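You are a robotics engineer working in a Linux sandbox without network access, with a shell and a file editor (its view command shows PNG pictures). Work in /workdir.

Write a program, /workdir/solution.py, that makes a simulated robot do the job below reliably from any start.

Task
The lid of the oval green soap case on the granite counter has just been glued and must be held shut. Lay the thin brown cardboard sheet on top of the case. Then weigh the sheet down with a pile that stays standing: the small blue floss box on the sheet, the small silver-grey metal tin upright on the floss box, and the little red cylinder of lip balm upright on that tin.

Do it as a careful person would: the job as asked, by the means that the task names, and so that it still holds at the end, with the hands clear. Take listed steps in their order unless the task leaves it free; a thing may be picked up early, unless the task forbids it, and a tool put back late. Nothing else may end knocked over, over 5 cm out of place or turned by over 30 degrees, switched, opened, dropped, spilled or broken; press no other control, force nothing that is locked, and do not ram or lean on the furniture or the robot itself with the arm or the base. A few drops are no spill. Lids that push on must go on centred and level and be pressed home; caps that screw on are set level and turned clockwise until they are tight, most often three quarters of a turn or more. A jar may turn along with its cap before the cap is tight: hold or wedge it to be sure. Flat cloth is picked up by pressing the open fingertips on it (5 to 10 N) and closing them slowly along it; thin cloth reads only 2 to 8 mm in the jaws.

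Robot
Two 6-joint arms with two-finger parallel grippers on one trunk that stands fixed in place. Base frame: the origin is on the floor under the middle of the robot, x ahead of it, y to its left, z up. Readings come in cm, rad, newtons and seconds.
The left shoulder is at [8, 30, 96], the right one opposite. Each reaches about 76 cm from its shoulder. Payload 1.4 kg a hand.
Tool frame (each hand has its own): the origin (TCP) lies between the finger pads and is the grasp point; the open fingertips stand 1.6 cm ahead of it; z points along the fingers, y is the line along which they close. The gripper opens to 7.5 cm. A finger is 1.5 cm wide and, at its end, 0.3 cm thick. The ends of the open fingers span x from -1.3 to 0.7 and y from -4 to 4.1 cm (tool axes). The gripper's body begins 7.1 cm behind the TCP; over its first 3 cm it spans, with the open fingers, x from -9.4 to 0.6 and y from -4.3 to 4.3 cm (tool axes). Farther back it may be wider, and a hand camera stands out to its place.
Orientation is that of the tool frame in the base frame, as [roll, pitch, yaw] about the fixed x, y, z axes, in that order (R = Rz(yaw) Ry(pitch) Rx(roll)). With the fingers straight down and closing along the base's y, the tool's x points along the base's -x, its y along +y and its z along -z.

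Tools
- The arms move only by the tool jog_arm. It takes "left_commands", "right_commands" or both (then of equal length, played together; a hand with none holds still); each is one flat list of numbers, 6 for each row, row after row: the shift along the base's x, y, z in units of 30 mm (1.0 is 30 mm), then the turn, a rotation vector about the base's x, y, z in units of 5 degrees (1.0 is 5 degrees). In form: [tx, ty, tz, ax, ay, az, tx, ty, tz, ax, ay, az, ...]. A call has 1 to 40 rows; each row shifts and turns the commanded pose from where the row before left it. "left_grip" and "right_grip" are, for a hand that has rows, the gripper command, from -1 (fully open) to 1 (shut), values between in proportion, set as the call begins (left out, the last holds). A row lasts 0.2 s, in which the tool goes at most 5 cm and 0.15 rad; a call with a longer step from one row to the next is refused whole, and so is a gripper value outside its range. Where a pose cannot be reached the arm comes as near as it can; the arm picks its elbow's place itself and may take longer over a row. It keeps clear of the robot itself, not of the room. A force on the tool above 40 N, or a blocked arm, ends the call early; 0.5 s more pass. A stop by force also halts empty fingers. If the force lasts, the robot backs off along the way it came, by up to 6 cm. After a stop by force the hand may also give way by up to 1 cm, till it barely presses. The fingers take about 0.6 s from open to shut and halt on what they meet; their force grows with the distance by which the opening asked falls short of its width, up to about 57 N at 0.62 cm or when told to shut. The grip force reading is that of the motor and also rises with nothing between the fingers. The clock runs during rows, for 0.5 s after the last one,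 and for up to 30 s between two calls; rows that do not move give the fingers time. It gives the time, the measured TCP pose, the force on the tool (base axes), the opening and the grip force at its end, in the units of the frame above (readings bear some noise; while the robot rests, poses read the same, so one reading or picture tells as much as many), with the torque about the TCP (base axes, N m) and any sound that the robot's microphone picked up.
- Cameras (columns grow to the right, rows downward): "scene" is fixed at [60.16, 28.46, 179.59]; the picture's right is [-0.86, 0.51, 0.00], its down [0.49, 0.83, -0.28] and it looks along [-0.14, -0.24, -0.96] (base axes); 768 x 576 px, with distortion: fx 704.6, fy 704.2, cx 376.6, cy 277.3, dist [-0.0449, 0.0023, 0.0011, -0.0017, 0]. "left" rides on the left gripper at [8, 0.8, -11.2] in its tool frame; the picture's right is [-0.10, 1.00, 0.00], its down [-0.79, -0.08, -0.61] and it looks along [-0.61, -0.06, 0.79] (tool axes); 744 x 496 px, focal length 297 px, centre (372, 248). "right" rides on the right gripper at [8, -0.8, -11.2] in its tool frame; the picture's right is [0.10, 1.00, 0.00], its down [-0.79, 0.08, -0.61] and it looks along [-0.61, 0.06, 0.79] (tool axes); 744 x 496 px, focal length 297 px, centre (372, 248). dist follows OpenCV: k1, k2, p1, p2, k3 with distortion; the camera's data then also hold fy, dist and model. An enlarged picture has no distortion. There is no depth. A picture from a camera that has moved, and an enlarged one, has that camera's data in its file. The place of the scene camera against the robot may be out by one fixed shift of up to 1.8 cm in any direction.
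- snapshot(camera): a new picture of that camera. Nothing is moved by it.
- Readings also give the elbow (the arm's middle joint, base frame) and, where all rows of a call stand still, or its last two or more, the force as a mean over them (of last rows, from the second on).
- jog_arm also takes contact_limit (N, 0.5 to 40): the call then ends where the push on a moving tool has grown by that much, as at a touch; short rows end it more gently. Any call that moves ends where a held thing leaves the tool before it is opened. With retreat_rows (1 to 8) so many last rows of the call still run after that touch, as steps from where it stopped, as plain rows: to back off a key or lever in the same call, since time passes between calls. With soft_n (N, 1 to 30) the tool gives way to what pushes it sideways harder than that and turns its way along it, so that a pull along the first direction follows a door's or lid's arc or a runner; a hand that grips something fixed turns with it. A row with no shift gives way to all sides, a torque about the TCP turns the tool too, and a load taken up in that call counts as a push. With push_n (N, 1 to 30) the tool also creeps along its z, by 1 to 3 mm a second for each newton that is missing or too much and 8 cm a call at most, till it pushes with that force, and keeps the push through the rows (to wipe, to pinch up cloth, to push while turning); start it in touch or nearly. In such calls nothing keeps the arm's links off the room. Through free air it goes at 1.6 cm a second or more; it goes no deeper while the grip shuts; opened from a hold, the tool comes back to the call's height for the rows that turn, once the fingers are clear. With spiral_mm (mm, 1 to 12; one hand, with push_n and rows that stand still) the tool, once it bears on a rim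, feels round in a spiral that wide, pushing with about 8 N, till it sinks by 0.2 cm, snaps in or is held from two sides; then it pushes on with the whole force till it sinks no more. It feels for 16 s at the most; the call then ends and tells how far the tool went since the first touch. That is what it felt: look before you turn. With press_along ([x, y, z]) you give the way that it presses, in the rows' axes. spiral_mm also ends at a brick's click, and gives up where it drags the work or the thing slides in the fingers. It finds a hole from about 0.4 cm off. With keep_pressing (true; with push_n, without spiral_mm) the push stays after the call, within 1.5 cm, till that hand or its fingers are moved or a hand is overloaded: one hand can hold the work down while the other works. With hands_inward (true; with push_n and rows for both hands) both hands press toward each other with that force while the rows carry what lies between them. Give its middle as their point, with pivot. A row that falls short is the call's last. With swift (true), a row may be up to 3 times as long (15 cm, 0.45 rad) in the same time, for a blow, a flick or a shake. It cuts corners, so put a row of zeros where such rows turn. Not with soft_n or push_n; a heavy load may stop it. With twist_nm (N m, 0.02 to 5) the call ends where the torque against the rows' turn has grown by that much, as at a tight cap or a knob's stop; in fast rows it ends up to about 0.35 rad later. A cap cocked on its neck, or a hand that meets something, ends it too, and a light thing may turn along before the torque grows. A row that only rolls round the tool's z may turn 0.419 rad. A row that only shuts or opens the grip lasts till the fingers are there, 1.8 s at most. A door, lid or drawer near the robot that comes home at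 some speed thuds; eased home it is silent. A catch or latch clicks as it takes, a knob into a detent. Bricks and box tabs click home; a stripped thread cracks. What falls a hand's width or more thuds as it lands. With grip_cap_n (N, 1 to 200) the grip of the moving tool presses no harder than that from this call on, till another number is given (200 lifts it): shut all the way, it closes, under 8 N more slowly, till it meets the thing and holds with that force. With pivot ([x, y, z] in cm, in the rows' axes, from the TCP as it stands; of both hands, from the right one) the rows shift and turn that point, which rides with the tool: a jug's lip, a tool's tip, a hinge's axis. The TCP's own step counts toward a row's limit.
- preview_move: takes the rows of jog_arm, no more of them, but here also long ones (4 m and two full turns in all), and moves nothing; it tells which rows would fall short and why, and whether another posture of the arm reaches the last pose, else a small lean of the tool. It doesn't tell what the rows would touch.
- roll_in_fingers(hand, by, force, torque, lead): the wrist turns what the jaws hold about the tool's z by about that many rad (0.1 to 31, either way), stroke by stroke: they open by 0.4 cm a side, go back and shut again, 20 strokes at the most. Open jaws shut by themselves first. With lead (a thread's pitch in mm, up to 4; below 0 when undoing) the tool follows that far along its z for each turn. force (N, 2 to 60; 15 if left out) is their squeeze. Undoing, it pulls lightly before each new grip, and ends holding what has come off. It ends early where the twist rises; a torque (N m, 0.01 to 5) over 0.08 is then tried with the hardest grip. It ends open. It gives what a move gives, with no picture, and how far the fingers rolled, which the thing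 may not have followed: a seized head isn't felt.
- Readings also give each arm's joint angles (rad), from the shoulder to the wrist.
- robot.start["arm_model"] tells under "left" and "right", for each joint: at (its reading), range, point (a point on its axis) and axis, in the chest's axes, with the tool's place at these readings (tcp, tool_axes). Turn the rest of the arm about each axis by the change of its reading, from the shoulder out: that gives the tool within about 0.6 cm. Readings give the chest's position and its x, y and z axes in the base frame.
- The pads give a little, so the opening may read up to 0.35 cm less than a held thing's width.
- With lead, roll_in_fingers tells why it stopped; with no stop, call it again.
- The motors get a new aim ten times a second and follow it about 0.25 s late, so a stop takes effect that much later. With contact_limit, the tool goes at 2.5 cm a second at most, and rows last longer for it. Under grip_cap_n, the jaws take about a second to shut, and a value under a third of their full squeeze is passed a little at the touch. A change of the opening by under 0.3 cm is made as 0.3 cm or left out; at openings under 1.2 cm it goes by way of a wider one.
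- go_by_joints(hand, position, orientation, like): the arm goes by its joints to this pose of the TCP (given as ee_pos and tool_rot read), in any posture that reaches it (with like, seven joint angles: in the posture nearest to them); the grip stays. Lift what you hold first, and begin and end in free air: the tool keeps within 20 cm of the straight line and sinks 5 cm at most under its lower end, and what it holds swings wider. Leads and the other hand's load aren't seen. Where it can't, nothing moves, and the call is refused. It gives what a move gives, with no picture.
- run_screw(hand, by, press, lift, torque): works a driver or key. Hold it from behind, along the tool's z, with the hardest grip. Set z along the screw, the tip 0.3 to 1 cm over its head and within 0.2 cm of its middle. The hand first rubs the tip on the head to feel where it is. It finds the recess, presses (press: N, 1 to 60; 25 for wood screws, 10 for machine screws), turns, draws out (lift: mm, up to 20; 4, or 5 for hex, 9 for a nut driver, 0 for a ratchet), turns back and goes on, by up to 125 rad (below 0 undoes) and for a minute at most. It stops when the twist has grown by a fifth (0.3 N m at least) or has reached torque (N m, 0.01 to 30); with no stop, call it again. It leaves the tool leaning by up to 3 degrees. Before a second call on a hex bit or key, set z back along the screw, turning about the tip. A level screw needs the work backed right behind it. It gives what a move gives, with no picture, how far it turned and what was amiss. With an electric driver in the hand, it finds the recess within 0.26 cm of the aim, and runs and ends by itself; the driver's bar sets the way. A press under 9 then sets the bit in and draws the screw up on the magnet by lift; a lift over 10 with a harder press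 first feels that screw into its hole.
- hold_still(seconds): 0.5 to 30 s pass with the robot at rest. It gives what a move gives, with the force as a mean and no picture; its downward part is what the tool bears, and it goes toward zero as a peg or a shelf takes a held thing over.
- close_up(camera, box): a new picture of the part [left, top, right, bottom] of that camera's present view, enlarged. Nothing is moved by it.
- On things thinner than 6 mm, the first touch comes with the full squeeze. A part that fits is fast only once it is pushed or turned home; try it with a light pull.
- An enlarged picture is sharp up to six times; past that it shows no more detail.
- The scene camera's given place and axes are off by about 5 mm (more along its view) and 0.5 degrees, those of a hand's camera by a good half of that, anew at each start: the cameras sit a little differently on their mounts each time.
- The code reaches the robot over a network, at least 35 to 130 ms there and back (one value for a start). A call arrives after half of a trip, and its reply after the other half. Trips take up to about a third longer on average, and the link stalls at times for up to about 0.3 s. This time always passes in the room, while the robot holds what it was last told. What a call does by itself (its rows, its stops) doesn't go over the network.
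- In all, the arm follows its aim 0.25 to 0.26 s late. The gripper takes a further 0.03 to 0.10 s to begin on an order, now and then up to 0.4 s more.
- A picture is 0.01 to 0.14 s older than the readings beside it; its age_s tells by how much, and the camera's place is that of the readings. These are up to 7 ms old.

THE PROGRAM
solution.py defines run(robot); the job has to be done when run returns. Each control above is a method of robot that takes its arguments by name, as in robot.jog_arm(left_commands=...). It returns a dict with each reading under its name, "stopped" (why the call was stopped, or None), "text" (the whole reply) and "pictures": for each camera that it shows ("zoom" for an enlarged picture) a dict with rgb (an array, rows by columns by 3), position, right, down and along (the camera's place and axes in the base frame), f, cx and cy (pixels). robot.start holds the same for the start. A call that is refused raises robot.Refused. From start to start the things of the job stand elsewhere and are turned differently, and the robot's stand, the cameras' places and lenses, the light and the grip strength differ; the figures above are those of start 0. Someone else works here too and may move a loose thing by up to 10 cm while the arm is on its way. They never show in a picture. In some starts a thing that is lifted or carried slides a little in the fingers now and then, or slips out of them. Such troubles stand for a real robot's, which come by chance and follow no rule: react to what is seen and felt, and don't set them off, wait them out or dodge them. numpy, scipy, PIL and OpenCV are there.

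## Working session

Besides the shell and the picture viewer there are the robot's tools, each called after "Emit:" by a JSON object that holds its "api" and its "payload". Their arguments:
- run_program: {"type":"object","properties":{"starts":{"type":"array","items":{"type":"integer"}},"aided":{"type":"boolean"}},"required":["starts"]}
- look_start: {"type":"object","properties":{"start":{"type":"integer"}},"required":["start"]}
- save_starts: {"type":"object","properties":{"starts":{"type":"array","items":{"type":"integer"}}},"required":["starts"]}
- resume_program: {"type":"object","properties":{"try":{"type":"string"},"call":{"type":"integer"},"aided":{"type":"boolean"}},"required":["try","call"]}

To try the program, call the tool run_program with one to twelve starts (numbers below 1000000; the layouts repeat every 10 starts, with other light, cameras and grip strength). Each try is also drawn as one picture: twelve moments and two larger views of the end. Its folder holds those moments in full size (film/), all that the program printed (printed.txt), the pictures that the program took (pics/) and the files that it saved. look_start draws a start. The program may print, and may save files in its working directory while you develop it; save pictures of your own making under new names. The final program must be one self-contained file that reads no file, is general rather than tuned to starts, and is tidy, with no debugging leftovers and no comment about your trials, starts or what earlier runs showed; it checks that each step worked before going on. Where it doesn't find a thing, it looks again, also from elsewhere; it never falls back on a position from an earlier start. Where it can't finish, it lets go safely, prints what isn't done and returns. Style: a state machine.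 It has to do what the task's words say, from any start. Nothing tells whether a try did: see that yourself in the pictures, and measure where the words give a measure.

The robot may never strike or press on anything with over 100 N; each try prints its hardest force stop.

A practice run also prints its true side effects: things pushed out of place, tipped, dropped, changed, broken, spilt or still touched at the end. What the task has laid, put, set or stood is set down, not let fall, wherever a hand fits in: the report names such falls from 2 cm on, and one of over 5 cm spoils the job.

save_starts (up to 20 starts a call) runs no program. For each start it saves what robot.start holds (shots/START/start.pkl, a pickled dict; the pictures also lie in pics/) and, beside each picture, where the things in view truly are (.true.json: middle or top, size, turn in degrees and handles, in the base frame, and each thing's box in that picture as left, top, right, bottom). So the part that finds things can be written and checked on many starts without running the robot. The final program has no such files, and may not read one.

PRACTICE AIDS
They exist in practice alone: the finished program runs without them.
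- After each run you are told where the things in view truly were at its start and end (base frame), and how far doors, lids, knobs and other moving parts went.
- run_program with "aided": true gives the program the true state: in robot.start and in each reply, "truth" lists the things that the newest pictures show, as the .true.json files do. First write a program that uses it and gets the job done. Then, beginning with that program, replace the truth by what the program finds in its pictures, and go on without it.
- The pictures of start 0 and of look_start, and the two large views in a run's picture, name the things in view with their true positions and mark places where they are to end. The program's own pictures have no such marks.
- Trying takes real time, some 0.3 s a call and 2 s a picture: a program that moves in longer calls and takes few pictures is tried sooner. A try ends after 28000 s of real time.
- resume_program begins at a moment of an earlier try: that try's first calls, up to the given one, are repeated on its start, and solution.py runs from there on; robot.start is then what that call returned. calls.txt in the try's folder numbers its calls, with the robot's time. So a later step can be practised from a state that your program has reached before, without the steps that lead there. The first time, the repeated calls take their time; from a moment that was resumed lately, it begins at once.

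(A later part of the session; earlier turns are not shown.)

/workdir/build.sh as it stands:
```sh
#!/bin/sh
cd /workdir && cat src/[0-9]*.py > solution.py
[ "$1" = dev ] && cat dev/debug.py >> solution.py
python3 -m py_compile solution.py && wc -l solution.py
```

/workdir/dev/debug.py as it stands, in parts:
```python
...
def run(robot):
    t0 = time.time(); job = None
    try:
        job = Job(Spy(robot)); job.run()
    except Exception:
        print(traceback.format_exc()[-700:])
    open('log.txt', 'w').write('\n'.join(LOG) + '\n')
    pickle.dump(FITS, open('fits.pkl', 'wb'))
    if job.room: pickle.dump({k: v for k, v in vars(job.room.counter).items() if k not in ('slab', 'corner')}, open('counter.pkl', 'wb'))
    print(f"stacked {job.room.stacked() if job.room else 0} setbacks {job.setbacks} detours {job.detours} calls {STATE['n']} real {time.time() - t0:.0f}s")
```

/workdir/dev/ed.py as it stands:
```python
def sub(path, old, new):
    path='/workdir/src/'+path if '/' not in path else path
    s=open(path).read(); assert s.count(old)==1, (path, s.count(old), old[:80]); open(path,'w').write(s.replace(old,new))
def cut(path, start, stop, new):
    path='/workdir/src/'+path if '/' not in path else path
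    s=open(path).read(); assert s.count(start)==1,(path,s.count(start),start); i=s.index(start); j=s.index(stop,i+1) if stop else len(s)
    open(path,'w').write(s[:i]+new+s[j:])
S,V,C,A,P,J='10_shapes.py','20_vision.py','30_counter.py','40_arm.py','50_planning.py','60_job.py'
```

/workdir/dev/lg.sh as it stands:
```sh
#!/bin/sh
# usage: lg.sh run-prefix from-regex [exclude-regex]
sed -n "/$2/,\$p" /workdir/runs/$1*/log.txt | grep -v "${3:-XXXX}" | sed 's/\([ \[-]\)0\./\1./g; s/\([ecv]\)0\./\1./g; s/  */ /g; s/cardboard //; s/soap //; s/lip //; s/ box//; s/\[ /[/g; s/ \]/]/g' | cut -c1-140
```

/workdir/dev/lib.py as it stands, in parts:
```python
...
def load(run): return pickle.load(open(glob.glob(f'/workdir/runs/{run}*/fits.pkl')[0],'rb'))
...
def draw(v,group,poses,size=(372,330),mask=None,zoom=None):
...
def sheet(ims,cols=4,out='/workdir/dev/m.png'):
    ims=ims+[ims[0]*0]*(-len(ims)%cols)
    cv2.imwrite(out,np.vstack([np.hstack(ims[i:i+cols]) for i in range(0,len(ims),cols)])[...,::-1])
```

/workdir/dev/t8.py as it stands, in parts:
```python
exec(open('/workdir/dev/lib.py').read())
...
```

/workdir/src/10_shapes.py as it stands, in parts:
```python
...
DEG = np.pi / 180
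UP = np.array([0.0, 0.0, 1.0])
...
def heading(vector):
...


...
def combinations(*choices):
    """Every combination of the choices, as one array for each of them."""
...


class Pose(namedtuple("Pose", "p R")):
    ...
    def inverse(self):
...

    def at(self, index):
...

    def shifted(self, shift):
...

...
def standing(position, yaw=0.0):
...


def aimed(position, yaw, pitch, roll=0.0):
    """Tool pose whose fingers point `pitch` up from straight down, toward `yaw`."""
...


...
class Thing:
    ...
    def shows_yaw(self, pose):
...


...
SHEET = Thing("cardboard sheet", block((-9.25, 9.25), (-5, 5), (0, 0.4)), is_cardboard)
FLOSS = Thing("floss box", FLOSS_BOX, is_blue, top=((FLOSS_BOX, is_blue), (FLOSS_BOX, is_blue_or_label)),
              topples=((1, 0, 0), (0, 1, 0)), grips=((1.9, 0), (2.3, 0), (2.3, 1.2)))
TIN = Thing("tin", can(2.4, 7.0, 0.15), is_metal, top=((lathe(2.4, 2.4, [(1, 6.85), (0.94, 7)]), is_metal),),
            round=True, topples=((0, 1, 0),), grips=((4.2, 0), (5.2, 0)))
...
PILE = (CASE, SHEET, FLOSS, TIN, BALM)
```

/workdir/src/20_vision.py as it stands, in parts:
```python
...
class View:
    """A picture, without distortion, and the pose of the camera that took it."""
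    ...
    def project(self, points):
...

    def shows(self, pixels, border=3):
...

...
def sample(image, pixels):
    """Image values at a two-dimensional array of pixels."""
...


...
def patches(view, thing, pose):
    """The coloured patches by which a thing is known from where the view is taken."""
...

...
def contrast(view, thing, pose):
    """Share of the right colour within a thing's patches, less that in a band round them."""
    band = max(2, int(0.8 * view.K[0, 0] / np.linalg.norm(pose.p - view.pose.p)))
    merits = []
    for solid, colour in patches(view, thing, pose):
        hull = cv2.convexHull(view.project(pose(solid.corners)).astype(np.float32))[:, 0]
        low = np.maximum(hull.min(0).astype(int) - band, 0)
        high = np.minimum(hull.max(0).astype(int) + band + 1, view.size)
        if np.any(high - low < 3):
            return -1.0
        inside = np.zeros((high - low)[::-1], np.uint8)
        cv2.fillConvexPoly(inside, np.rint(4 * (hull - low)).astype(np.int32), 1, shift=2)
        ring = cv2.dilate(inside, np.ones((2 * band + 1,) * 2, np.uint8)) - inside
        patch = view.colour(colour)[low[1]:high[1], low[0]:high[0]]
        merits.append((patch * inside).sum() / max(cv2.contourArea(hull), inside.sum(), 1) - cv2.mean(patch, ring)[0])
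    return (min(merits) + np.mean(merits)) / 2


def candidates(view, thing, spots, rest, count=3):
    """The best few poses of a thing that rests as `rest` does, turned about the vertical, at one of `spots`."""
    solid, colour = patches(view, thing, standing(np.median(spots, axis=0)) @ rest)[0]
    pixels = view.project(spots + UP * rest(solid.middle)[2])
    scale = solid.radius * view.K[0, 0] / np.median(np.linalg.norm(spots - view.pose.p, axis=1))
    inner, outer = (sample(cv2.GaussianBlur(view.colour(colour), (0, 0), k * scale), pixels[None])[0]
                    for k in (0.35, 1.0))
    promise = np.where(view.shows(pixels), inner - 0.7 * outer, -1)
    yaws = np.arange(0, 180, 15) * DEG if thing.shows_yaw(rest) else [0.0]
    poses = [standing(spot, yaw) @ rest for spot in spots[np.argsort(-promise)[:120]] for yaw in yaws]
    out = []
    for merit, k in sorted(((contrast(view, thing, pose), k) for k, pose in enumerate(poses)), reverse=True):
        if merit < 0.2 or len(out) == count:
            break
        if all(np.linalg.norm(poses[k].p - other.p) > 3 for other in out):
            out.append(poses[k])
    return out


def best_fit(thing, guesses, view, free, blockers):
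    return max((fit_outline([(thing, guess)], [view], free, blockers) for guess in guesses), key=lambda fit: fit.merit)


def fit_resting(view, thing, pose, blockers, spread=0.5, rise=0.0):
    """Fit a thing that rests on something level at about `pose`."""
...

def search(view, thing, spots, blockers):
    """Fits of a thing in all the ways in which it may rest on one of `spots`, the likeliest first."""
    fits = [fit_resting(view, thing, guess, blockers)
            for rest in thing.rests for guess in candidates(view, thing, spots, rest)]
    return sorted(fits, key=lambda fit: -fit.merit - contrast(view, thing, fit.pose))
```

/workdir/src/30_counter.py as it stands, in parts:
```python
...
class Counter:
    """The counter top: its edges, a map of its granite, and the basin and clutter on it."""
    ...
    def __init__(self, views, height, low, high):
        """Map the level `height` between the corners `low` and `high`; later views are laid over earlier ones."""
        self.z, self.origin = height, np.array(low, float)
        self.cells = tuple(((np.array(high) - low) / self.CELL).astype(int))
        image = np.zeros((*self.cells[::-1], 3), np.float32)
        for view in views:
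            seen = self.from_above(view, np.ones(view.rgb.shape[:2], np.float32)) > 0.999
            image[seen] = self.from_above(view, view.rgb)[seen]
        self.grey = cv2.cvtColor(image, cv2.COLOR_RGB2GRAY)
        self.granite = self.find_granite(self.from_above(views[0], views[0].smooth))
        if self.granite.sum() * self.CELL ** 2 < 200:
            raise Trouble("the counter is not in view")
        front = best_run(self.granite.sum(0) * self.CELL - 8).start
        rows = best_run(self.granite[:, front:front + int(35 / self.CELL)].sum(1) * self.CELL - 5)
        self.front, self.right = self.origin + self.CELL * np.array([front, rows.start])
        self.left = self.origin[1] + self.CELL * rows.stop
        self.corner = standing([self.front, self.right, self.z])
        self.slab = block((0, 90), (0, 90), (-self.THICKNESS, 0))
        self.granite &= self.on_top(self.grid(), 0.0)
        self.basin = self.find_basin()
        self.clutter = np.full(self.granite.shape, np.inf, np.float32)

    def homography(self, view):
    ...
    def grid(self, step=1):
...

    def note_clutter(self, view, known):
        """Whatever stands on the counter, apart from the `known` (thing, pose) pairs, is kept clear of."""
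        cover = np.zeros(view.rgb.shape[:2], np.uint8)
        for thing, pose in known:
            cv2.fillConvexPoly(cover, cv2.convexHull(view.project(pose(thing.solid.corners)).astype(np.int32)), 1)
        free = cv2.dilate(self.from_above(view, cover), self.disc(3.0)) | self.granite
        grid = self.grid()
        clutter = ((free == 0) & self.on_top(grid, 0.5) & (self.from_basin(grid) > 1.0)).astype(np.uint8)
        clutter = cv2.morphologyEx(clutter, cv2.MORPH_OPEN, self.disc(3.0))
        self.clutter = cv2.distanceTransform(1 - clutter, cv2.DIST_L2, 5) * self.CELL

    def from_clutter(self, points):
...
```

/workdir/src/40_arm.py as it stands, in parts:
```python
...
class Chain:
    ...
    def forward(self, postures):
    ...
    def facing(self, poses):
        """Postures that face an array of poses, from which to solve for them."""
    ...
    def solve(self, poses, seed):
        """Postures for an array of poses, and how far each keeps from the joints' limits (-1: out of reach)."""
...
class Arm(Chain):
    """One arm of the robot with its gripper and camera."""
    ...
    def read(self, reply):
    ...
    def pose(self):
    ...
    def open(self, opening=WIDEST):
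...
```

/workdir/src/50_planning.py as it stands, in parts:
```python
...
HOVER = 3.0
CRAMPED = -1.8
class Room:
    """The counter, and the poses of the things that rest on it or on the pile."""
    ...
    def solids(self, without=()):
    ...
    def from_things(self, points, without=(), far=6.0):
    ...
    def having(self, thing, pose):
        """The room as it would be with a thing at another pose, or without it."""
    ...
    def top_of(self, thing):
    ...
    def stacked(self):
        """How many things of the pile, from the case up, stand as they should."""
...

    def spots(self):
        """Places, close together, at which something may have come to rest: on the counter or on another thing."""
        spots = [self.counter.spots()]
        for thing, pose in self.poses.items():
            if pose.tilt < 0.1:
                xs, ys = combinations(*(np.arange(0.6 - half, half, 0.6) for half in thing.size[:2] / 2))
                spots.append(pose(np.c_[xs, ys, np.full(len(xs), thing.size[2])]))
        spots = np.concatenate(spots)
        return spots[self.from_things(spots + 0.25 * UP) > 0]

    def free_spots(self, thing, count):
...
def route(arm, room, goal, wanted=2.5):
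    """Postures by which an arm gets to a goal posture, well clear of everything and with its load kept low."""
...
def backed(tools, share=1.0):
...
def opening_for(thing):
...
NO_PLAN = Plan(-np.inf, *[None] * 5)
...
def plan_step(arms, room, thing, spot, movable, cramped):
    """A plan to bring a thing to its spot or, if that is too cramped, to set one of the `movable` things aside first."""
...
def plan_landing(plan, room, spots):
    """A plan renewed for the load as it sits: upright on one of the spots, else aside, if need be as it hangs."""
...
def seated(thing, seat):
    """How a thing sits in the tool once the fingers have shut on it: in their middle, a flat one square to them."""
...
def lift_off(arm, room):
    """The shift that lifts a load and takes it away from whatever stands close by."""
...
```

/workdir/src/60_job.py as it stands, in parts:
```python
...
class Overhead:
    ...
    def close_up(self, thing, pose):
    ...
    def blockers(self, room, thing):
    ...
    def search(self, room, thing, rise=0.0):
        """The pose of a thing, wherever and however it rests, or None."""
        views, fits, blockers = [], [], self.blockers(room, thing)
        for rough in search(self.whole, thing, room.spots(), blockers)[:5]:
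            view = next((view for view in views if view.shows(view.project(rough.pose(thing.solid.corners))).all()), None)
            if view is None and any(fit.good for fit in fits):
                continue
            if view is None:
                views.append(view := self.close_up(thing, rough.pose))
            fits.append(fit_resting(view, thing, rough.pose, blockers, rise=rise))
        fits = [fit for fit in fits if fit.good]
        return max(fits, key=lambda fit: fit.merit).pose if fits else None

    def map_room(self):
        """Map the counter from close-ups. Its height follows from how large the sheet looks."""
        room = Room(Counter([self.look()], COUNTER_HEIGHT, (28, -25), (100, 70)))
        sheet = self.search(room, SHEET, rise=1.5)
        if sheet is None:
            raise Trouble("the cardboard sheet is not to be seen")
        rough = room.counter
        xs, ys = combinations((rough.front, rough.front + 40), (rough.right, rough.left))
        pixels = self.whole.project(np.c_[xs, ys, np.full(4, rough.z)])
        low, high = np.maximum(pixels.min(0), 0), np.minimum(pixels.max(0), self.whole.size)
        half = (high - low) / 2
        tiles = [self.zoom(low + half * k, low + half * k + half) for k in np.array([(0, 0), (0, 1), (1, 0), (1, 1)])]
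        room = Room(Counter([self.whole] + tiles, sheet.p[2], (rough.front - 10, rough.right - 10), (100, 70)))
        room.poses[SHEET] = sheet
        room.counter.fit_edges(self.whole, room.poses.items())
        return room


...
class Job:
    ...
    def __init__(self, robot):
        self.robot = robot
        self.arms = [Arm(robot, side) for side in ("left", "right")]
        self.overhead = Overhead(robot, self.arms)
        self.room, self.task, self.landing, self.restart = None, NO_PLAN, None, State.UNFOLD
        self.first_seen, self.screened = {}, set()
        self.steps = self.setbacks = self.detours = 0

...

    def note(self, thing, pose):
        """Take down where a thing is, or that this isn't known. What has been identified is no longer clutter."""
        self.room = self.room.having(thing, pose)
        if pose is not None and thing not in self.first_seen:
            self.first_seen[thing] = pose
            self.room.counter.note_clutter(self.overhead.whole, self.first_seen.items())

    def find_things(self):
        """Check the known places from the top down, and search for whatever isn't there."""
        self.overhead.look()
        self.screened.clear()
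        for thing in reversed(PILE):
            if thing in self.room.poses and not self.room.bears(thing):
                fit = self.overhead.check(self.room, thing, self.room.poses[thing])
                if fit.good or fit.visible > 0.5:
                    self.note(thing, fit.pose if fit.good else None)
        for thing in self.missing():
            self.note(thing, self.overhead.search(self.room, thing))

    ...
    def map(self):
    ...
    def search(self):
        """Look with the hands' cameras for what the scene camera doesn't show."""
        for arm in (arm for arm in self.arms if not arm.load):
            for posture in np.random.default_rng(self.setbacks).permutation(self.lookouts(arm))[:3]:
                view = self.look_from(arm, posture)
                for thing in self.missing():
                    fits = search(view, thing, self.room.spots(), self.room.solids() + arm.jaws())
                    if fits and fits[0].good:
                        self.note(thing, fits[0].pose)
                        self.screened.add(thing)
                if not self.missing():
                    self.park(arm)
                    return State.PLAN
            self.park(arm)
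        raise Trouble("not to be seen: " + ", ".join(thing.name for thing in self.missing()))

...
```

```bash
cd /workdir && python3 - <<'E'
exec(open('/workdir/dev/ed.py').read())
sub(V,'''    """Share of the right colour within a thing's patches, less that in a band round them."""''','''    """Share of the right colour within a thing's last patch, less that in a band round it; the first need only show."""''')
sub(V,'return (min(merits) + np.mean(merits)) / 2','return min(2.5 * merits[0], merits[-1])')
cut(V,'def candidates(','def best_fit(','''def candidates(view, thing, spots, rest, count=4):
    """The best few poses of a thing that rests as `rest` does, turned about the vertical, at one of `spots`."""
    pixels = view.project(spots + UP * rest(thing.solid.middle)[2])
    spots, pixels = spots[view.shows(pixels)], pixels[view.shows(pixels)]
    if not len(spots):
        return
    solid, colour = patches(view, thing, standing(np.median(spots, axis=0)) @ rest)[0]
    pixels = view.project(spots + UP * rest(solid.middle)[2])
    scale = solid.radius * view.K[0, 0] / np.median(np.linalg.norm(spots - view.pose.p, axis=1))
    inner, outer = (sample(cv2.GaussianBlur(view.colour(colour), (0, 0), k * scale), pixels[None])[0]
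                    for k in (0.35, 1.0))
    promise = inner - 0.7 * outer
    yaws = np.arange(0, 180, 15) * DEG if thing.shows_yaw(rest) else [0.0]
    for _ in range(count):
        if promise.max() < 0.1:
            return
        away = np.linalg.norm((spots - spots[promise.argmax()]) * [1, 1, 10], axis=1)
        promise[away < 4] = 0
        poses = [standing(spot, yaw) @ rest for spot in spots[away < 2.2] for yaw in yaws]
        merits = [contrast(view, thing, pose) for pose in poses]
        if max(merits) > 0.2:
            yield poses[np.argmax(merits)]


''')
sub(V,'''    pixels = view.project(spots + UP * rest(thing.solid.middle)[2])
    spots, pixels = spots[view.shows(pixels)], pixels[view.shows(pixels)]
''','''    spots = spots[view.shows(view.project(spots))]
''')
sub(V,'''    return sorted(fits, key=lambda fit: -fit.merit - contrast(view, thing, fit.pose))
''','''    return sorted(fits, key=lambda fit: -likeness(view, thing, fit))
''')
sub(V,'def search(view','''def likeness(view, thing, fit):
    return fit.merit + contrast(view, thing, fit.pose) - 0.1 * fit.pose.tilt


def search(view''')
cut(J,'        views, fits, blockers = [], []','    def map_room(','''        blockers, view, found = self.blockers(room, thing), None, []
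        for rough in search(self.whole, thing, room.spots(), blockers)[:5]:
            if view is None or not view.shows(view.project(rough.pose(thing.solid.corners))).all():
                if found:
                    continue
                view = self.close_up(thing, rough.pose)
            fit = fit_resting(view, thing, rough.pose, blockers, rise=rise)
            found += [fit] if fit.good else []
        return max(found, key=lambda fit: likeness(view, thing, fit)).pose if found else None

''')
E
python3 dev/t8.py $(seq 0 15) > /tmp/o1 & python3 dev/t8.py $(seq 16 30) 32 > /tmp/o2; wait; cat /tmp/o1 /tmp/o2
```

```text
0: 3.4; 1: 5.7; 2: | lip balm [ 0.03 -0.19] z86.4 tilt0.0 e0.79 c0.99 rank [0, 1] 5.0
3: | floss box [-0.3  -0.19] z89.1 tilt1.6 e0.56 c0.72 rank [2] 3.4
4: 4.3; 5: 4.3; 6: 4.3; 7: 4.2; 8: | floss box [27.63  6.89] z86.0 tilt0.0 e0.41 c0.48 rank [] 3.7
9: 4.9; 10: 6.1; 11: 5.7; 12: 4.4; 13: | floss box [ 0.34 -0.47] z89.1 tilt1.6 e0.61 c0.69 rank [4] 4.0
14: 3.8; 15: | floss box [-0.2  -0.55] z89.1 tilt1.6 e0.59 c0.65 rank [1] 4.1
16: | tin [13.19 16.25] z86.0 tilt0.0 e0.63 c0.76 rank [] 4.6
17: | lip balm [ 0.16 -0.28] z86.4 tilt0.0 e0.81 c0.99 rank [0, 1] 5.6
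18: | floss box [31.89  6.42] z88.9 tilt1.6 e0.41 c0.64 rank [] 3.2
19: 3.9; 20: 4.8; 21: 5.6; 22: 4.6; 23: | floss box [30.26  0.46] z86.0 tilt0.0 e0.42 c0.42 rank [] 3.9
24: 3.8; 25: 3.4; 26: | tin [11.53 15.99] z86.0 tilt0.0 e0.51 c0.88 rank [3] | lip balm [ 0.   -0.24] z86.4 tilt0.0 e0.88 c1.00 rank [0, 1] 4.6
27: | floss box [32.11  0.47] z88.9 tilt1.6 e0.56 c0.82 rank [2] | lip balm [ 0.   -0.34] z86.4 tilt0.0 e0.92 c1.00 rank [0, 1] 4.9
28: 3.6; 29: | lip balm [ 0.11 -0.2 ] z86.4 tilt0.0 e0.86 c1.00 rank [0, 1] 5.1
30: 4.5; 32: 4.6; 
```

```bash
cd /workdir && python3 - <<'E'
exec(open('/workdir/dev/lib.py').read())
ims=[]
for s,n in ((3,'floss box'),(8,'floss box'),(16,'small tin'),(26,'small tin'),(23,'floss box'),(27,'floss box'),(15,'floss box'),(18,'floss box')):
    d=pickle.load(open(f'shots/{s}/start.pkl','rb')); T={t['name']:t for t in json.load(open(f'shots/{s}/pics/000_scene.true.json'))['things']}
    v=View(d['pictures']['scene']); th=FLOSS if 'floss' in n else TIN
    g=[(th,standing((*T[n]['centre'][:2],86),T[n]['yaw']*DEG))]
    ims.append(draw(v,g,[],size=(200,200),zoom=2)); ims.append(draw(v,g,[],size=(200,200),zoom=2,mask=th.top[-1][1]))
sheet(ims,8)
E
```

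```text
(no output)
```

View /workdir/dev/m.png

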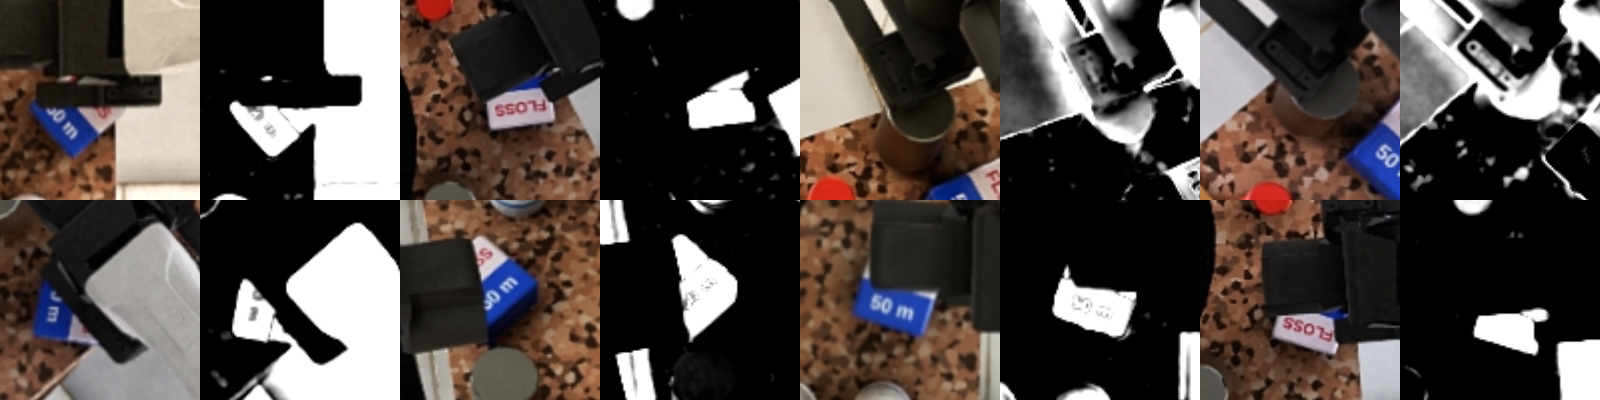

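```bash
cd /workdir && python3 - <<'E'
exec(open('/workdir/dev/ed.py').read())
sub(V,'''    return sorted(fits, key=lambda fit: -likeness(view, thing, fit))
''','''    fits = [fit for fit in fits if np.hypot(*(spots - fit.pose(thing.solid.middle))[:, :2].T).min() < 0.8]
    return sorted(fits, key=lambda fit: -likeness(view, thing, fit))
''')
sub(P,'np.arange(0.6 - half, half, 0.6)','np.arange(1.3 - half, half - 1.2, 0.6)')
sub(P,'''    def spots(self):
        """Places, close together, at which something may have come to rest: on the counter or on another thing."""''','''    def spots(self, thing):
        """Places, close together, at which a thing may have come to rest: on the counter or on another thing."""''')
sub(P,'''        for thing, pose in self.poses.items():
            if pose.tilt < 0.1:
                xs, ys = combinations(*(np.arange(1.3 - half, half - 1.2, 0.6) for half in thing.size[:2] / 2))
                spots.append(pose(np.c_[xs, ys, np.full(len(xs), thing.size[2])]))
        spots = np.concatenate(spots)
        return spots[self.from_things(spots + 0.25 * UP) > 0]
''','''        for support, pose in self.poses.items():
            if pose.tilt < 0.1:
                xs, ys = combinations(*(np.arange(1.3 - half, half - 1.2, 0.6) for half in support.size[:2] / 2))
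                spots.append(pose(np.c_[xs, ys, np.full(len(xs), support.size[2])]))
        spots = np.concatenate(spots)
        cluttered = (self.counter.from_clutter(spots) < 0.5) & (thing in self.counter.identified)
        return spots[(self.from_things(spots + 0.25 * UP) > 0) & ~cluttered]
''')
sub(C,'''        self.clutter = np.full(self.granite.shape, np.inf, np.float32)
''','''        self.identified, self.clutter = {}, np.zeros(self.granite.shape)
''')
cut(C,'    def note_clutter(','        free = cv2.dilate(','''    def identify(self, view, thing, pose):
        """Whatever stands on the counter is clutter to keep clear of, till it is identified as a thing of the job."""
        self.identified.setdefault(thing, pose(thing.solid.corners))
        cover = np.zeros(view.rgb.shape[:2], np.uint8)
        for corners in self.identified.values():
            cv2.fillConvexPoly(cover, cv2.convexHull(view.project(corners).astype(np.int32)), 1)
''')
cut(J,'    def note(self, thing, pose):','    def find_things(','''    def note(self, thing, pose):
        """Take down where a thing is, or that this isn't known."""
        self.room = self.room.having(thing, pose)
        if pose and thing not in self.room.counter.identified:
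            self.room.counter.identify(self.overhead.whole, thing, pose)

''')
sub(J,'self.first_seen, self.screened = {}, set()','self.screened = set()')
sub(J,'search(self.whole, thing, room.spots(), blockers)','search(self.whole, thing, room.spots(thing), blockers)')
sub(J,'self.room.spots(), self.room.solids()','self.room.spots(thing), self.room.solids()')
sub('/workdir/dev/debug.py',"if k not in ('slab', 'corner')","if k not in ('slab', 'corner', 'identified')")
sub('/workdir/dev/t8.py','room.spots()','room.spots(th)')
E
cat > dev/t16.py <<'E'
exec(open('/workdir/dev/lib.py').read())
np.set_printoptions(precision=1,suppress=True,linewidth=170)
N={'soap case':'soap box','tin':'small tin'}
def desc(t): return f"y{np.degrees(heading(t.R[:,2])):.0f} p{180-np.degrees(t.tilt):.0f}"
def setup(s):
    d=pickle.load(open(f'/workdir/shots/{s}/start.pkl','rb')); T={t['name']:t for t in json.load(open(f'/workdir/shots/{s}/pics/000_scene.true.json'))['things']}
    class R: start=d
    arms=[Arm(R,h) for h in('left','right')]
    v=View(d['pictures']['scene']); C=Counter([v],86,(28,-25),(100,70)); S=np.array(T['cardboard sheet']['centre'])
    C.front,C.right,C.left=S[0]-3,S[1]-13.75,S[1]+40; C.corner=standing((C.front,C.right,86)); room=Room(C); C.basin=(S[:2]+(25.9,13.7),16.0)
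    g=C.grid()[...,:2]-S[:2]; C.clutter=np.maximum(0,np.min([np.linalg.norm(g-c,axis=-1)-r for c,r in(((4.5,38),2.8),((12,38),2.8),((23,35),6))],0))
    for th in PILE:
        t=T[N.get(th.name,th.name)]; room.poses[th]=standing((*t['centre'][:2],86),t['yaw']*DEG)
    return arms,room,S
if __name__=='__main__' and 't16' in sys.argv[0]:
  for s in map(int,sys.argv[1:]):
    arms,room,S=setup(s); line=f'{s}:'
    while room.stacked()<5:
        k=room.stacked(); spot=room.top_of(PILE[k-1]); t0=time.time()
        p=plan_step(arms,room,PILE[k],spot,PILE[max(2,k):],CRAMPED if k>1 else -np.inf); th=p.thing; t1=time.time()
        if p is NO_PLAN: line+=' | NONE'; break
        a=p.arm; seat=seated(th,p.pick.inverse()@room.poses[th]); pl=p.goal@seat.inverse(); hold=seat.inverse()
        a.posture=a.solve(aimed([(24,np.sign(a.shoulder[1])*29,102)],[0],30*DEG),a.zero)[0][0]; a.opening=opening_for(th)
        sol=lambda t:a.solve(t.at(None),a.facing(t.at(None)))[0][0]
        r=route(a,room,sol(backed(p.pick))); a.posture=sol(p.pick); a.reading=a.forward(a.posture); a.load=(th,seat); a.opening=th.size[2 if th is SHEET else 0]; del room.poses[th]
        sh=lift_off(a,room); a.posture=sol(p.pick.shifted(sh)); q=plan_landing(p,room,[p.spot]); pl=q.goal@hold; r=route(a,room,sol(pl.shifted(HOVER*UP))); a.load=None
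        line+=f" | {'' if p.spot is spot else 'ASIDE '+th.name}{'' if q.spot is p.spot else ' CHANGED'} {a.side[0]} {p.merit:.1f} {hold.p[:2] if th is SHEET else np.r_[hold.p[2],np.hypot(*hold.p[:2])]} {desc(p.pick)} > {desc(pl)} {t1-t0:.0f}s"
        room.poses[th]=standing(q.spot,heading(q.goal.R[:,0]))
    print(line)
E
./build.sh dev; python3 dev/t16.py 0 1 2 3 4 > /tmp/o1 2>&1 & python3 dev/t16.py 5 6 7 8 9 > /tmp/o2 2>&1; wait; cat /tmp/o1 /tmp/o2; python3 dev/t8.py 2 17 29
```

```text
1705 solution.py
0: |  r -1.6 [ 7.5 -5. ] y0 p78 > y43 p87 11s |  l -1.5 [2.3 1.2] y0 p65 > y-30 p65 1s |  l -0.4 [4.2 0. ] y-8 p70 > y-30 p70 3s |  r -0.3 [3.6 0. ] y30 p70 > y23 p70 4s
1: |  r -1.6 [ 7.5 -5. ] y20 p78 > y55 p87 8s | ASIDE tin l -0.3 [4.2 0. ] y-37 p50 > y-27 p50 57s |  l -1.5 [2.3 0. ] y94 p50 > y-19 p50 1s |  l -0.1 [4.2 0. ] y-27 p55 > y-19 p55 4s |  l -0.3 [3.6 0. ] y20 p60 > y-19 p60 3s
2: |  r -2.1 [ 7.5 -5. ] y0 p78 > y56 p87 8s | ASIDE tin l -0.3 [4.2 0. ] y18 p50 > y-30 p50 70s |  l -1.2 [2.3 1.2] y2 p65 > y-31 p65 3s |  l -0.3 [4.2 0. ] y-30 p55 > y-31 p55 4s |  r -0.2 [3.6 0. ] y30 p60 > y26 p60 4s
3: |  r -1.8 [ 7.5 -5. ] y10 p78 > y46 p87 8s |  l -0.8 [2.3 0. ] y41 p60 > y-27 p60 3s |  l -0.8 [4.2 0. ] y4 p60 > y-27 p60 3s |  r -0.4 [3.6 0. ] y30 p75 > y26 p75 4s
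4: |  r -1.6 [ 7.5 -5. ] y20 p81 > y45 p87 6s |  l -0.8 [2.3 0. ] y-14 p65 > y-20 p65 2s |  l -0.7 [5.2 0. ] y60 p50 > y-20 p50 3s |  l -0.2 [3.6 0. ] y0 p60 > y-20 p60 3s
5: |  r -2.3 [ 7.5 -5. ] y0 p78 > y59 p87 9s |  l -1.2 [2.3 0. ] y-16 p50 > y-31 p50 3s |  l -0.2 [4.2 0. ] y-29 p50 > y-31 p50 3s |  r -0.2 [3.6 0. ] y30 p60 > y29 p60 3s
6: |  r -2.4 [ 7.5 -5. ] y10 p78 > y62 p87 6s |  l -1.6 [2.3 0. ] y5 p30 > y-33 p30 1s |  l -0.1 [4.2 0. ] y-26 p50 > y-33 p50 3s |  r -0.1 [3.6 0. ] y50 p50 > y32 p50 3s
7: |  r -1.8 [ 7.5 -5. ] y20 p78 > y64 p87 8s | ASIDE tin l -0.1 [4.2 0. ] y3 p50 > y-12 p50 66s |  l -0.6 [2.3 0. ] y36 p50 > y-23 p50 2s |  l -0.1 [4.2 0. ] y-12 p50 > y-23 p50 4s |  l -0.2 [3.6 0. ] y-10 p55 > y-23 p55 3s
8: |  l -1.6 [ 7.5 -5. ] y0 p78 > y6 p87 8s |  l -0.7 [2.3 0. ] y-21 p50 > y-24 p50 3s |  l -0.2 [4.2 0. ] y24 p55 > y-24 p55 2s |  l -0.3 [3.6 0. ] y-10 p60 > y-24 p60 4s
9: |  r -1.6 [ 7.5 -5. ] y0 p78 > y42 p87 12s | ASIDE floss box l -1.9 [2.3 1.2] y-10 p85 > y6 p85 25s |  r -0.8 [2.3 0. ] y6 p65 > y22 p65 4s |  r -0.6 [4.2 0. ] y26 p80 > y22 p80 5s |  r -0.5 [3.6 0. ] y20 p80 > y22 p80 6s
2: 2.8; 17: 2.9; 29: 2.9; 
```

Emit:
{"api": "run_program", "payload": {"starts": [8,3], "aided": true}}

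```text
start 8: the program ran to its end; ended at 893 s after 483 calls; force stops 0; side effects: red tin tipped; picture: runs/012_start8/film.png
truly, at the start (base frame, cm): cardboard sheet middle [50.5, 13.2, 86.2], turned -90.0 degrees; soap box middle [62.9, 4.6, 88.0], turned -95.0 degrees; floss box middle [51.2, 34.3, 87.5], turned -21.0 degrees; small tin middle [61.1, 40.1, 89.5], turned -26.0 degrees; lip balm middle [54.0, 24.1, 89.0], turned -90.0 degrees; body lotion bottle middle [55.0, 51.0, 93.3], turned -40.0 degrees; body lotion pump middle [54.7, 50.6, 103.0], slid to -0.0 (shut 0.0, open 1.3); hand wash bottle middle [62.5, 51.2, 91.8], turned -10.0 degrees; hand wash pump middle [62.4, 50.9, 100.0], slid to -0.0 (shut 0.0, open 1.3); lid middle [69.5, -50.2, 77.7], turned -100.0 degrees; soap tub middle [73.5, 48.6, 89.0], turned -90.0 degrees; round soap cake middle [73.5, 48.6, 90.5], turned -90.0 degrees; stand mirror glass middle [61.5, -42.5, 58.5], turned to 0.0 degrees (shut -30.0, open 45.0); wooden box middle [51.5, -53.2, 55.0], turned -87.0 degrees; cleaning alcohol bottle middle [69.5, -50.2, 64.4], turned -100.0 degrees
truly, at the end (base frame, cm): cardboard sheet middle [62.9, 4.7, 90.2], turned -51.0 degrees; soap box middle [62.9, 4.6, 88.0], turned -95.0 degrees; floss box middle [62.6, 4.8, 91.9], turned -29.0 degrees; small tin middle [62.9, 4.7, 96.9], turned -52.0 degrees; lip balm middle [75.6, 29.1, 75.2], turned -71.0 degrees; body lotion pump middle [54.7, 50.6, 103.0], slid to -0.0 (shut 0.0, open 1.3); body lotion bottle middle [55.0, 51.0, 93.3], turned -40.0 degrees; hand wash pump middle [62.4, 50.9, 100.0], slid to -0.0 (shut 0.0, open 1.3); hand wash bottle middle [62.5, 51.2, 91.8], turned -10.0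 degrees
truly, parts that move: body lotion pump slides from 0 (shut) to 13 (open) mm: -0 at the start, -0 to -0 on the way, -0 at the end; hand wash pump slides from 0 (shut) to 13 (open) mm: -0 at the start, -0 to -0 on the way, -0 at the end; stand mirror glass turns from -30 (shut) to 45 (open) degrees: 0 at the start, 0 to 0 on the way, 0 at the end; washbasin tap turns from 0 (shut) to 120 (open) degrees: 0 at the start, 0 to 0 on the way, 0 at the end
SET_DOWN: the tin has not come down on its spot
ALIGN: the left hand is held up
ALIGN: the left hand is held up
ALIGN: the left hand is held up
PLAN: no hand can bring the lip balm to the pile
SEARCH: not to be seen: lip balm
SEARCH: not to be seen: lip balm
SEARCH: not to be seen: lip balm
PLAN: no hand can bring the lip balm to the pile
SEARCH: not to be seen: lip balm
SEARCH: not to be seen: lip balm
PLAN: no hand can bring the lip balm to the pile
Not on the pile: lip balm
stacked 4 setbacks 12 detours 2 calls 483 real 1338s

start 3: the program ran to its end; ended at 1028 s after 796 calls; force stops 0; side effects: floss box tipped; card sheet on the floor; floss box was dropped, not set down; picture: runs/012_start3/film.png
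truly, at the start (base frame, cm): cardboard sheet middle [45.5, 8.2, 86.2], turned -90.0 degrees; soap box middle [66.1, -0.1, 88.0], turned 157.0 degrees; floss box middle [45.7, 36.5, 87.5], turned 131.0 degrees; small tin middle [56.6, 35.6, 89.5], turned 64.0 degrees; lip balm middle [49.0, 19.1, 89.0], turned -90.0 degrees; body lotion bottle middle [50.0, 46.0, 93.3], turned -40.0 degrees; body lotion pump middle [49.7, 45.6, 103.0], slid to -0.0 (shut 0.0, open 1.3); hand wash bottle middle [57.5, 46.2, 91.8], turned -10.0 degrees; hand wash pump middle [57.4, 45.9, 100.0], slid to -0.0 (shut 0.0, open 1.3); soap tub middle [68.5, 43.6, 89.0], turned -90.0 degrees; round soap cake middle [68.5, 43.6, 90.5], turned -90.0 degrees; lid middle [64.5, -55.2, 77.7], turned -100.0 degrees; stand mirror glass middle [56.5, -47.5, 58.5], turned to 0.0 degrees (shut -30.0, open 45.0); washbasin tap middle [75.7, 43.0, 107.1], turned to 0.0 degrees (shut 0.0, open 120.0); cleaning alcohol bottle middle [64.5, -55.2, 64.4], turned -100.0 degrees; stand mirror middle [56.3, -47.5, 54.3], turned -82.0 degrees
truly, at the end (base frame, cm): cardboard sheet middle [65.2, -14.4, 0.2], turned 41.0 degrees; soap box middle [66.1, -0.1, 88.0], turned 158.0 degrees; floss box middle [60.5, 7.6, 87.5], turned 123.0 degrees; small tin middle [56.6, 35.6, 89.5], turned 64.0 degrees; lip balm middle [49.0, 19.3, 89.0], turned -89.0 degrees; body lotion pump middle [49.7, 45.6, 103.0], slid to -0.0 (shut 0.0, open 1.3); body lotion bottle middle [50.0, 46.0, 93.3], turned -40.0 degrees; hand wash pump middle [57.4, 45.9, 100.0], slid to -0.0 (shut 0.0, open 1.3); hand wash bottle middle [57.5, 46.2, 91.8], turned -10.0 degrees
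truly, parts that move: body lotion pump slides from 0 (shut) to 13 (open) mm: -0 at the start, -0 to -0 on the way, -0 at the end; hand wash pump slides from 0 (shut) to 13 (open) mm: -0 at the start, -0 to -0 on the way, -0 at the end; stand mirror glass turns from -30 (shut) to 45 (open) degrees: 0 at the start, 0 to 0 on the way, 0 at the end; washbasin tap turns from 0 (shut) to 120 (open) degrees: 0 at the start, 0 to 0 on the way, 0 at the end
ALIGN: the cardboard sheet is no longer where it was
SEARCH: not to be seen: cardboard sheet
CARRY: the right arm was stopped: stopped in row 8 (right hand): the held thing left the tool; the commanded pose is now the measured one
ALIGN: the floss box is not in the fingers
SET_DOWN: the floss box has not come down on its spot
SET_DOWN: the floss box has not come down on its spot
SET_DOWN: the floss box has not come down on its spot
SET_DOWN: the floss box has not come down on its spot
SET_DOWN: the floss box has not come down on its spot
CARRY: the left arm was stopped: stopped in row 11 (left hand): the held thing left the tool; the commanded pose is now the measured one
ALIGN: the floss box is not in the fingers
PLAN: no hand can bring the cardboard sheet to the pile
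Not on the pile: cardboard sheet, floss box, tin, lip balm
stacked 1 setbacks 12 detours 5 calls 796 real 1815s
```

```bash
cd /workdir && dev/lg.sh 012_start8 "PLAN" "slide\|locate\|fit#" | head -90 | cut -c1-110 | paste -sd'|' | sed 's/ call / /g'
```

```text
PLAN 42 t=84| sheet right merit -1.97 yaw 20 pitch 78 spot [61.2 4.43 88.16] grip [-7.5 5. 1.1]|REACH 42 t=84|GRASP 55 t=109| opening .36|CARRY 61 t=117|ALIGN 62 t=124|SET_DOWN 73 t=130|RELEASE 81 t=139|SURVEY 85 t=147|PLAN 91 t=154| floss left merit -.64 yaw -21 pitch 50 spot [61.26 4.43 88.56] grip [. . 2.3]|REACH 91 t=154|GRASP 102 t=171| opening 6.17|CARRY 108 t=178|ALIGN 109 t=186|SET_DOWN 121 t=196|RELEASE 126 t=202|SURVEY 130 t=209|PLAN 135 t=214| tin left merit -.17 yaw 10 pitch 55 spot [61.7 4.12 91.56] grip [. . 4.2]|REACH 135 t=214|GRASP 147 t=232| opening 4.72|CARRY 153 t=240|ALIGN 154 t=249|SET_DOWN 168 t=263| TROUBLE the tin has not come down on its spot|RECOVER 173 t=268|SURVEY 178 t=280|PLAN 181 t=280| tin left merit -.17 yaw 10 pitch 55 spot [61.8 4.06 91.56] grip |CARRY 181 t=280|ALIGN 182 t=289|CARRY 194 t=300|ALIGN 195 t=309|SET_DOWN 212 t=326|RELEASE 216 t=330|SURVEY 220 t=337|PLAN 225 t=341| tin left merit -.14 yaw 9 pitch 55 spot [61.83 4.05 91.56] grip [. . 4.2]|REACH 225 t=341|GRASP 236 t=358| opening 4.69|CARRY 242 t=366|ALIGN 243 t=374| TROUBLE the left hand is held up|RECOVER 249 t=382|SURVEY 254 t=392|PLAN 257 t=392| tin left merit -.14 yaw 9 pitch 55 spot [61.83 4.05 91.56] grip |CARRY 257 t=392|ALIGN 258 t=400|CARRY 260 t=400|ALIGN 261 t=409|SET_DOWN 273 t=420|RELEASE 278 t=426|SURVEY 282 t=434|PLAN 287 t=438| tin left merit -.13 yaw 9 pitch 55 spot [61.83 4.05 91.56] grip [. . 4.2]|REACH 287 t=438|GRASP 299 t=456| opening 4.69|CARRY 304 t=463|ALIGN 305 t=471| TROUBLE the left hand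 is held up|RECOVER 311 t=478|SURVEY 316 t=488|PLAN 319 t=488| tin left merit -.13 yaw 9 pitch 55 spot [61.83 4.05 91.56] grip |CARRY 319 t=488|ALIGN 320 t=497| TROUBLE the left hand is held up|RECOVER 326 t=505|SURVEY 331 t=520|SEARCH 334 t=520|PLAN 341 t=542| tin left merit -.13 yaw 9 pitch 55 spot [60.88 4.74 91.56] grip |CARRY 341 t=542|ALIGN 342 t=550|SET_DOWN 352 t=559|RELEASE 356 t=563|SURVEY 360 t=570|SEARCH 364 t=575|PLAN 369 t=590| TROUBLE no hand can bring the balm to the pile|RECOVER 369 t=590|SURVEY 369 t=590|SEARCH 372 t=590
```

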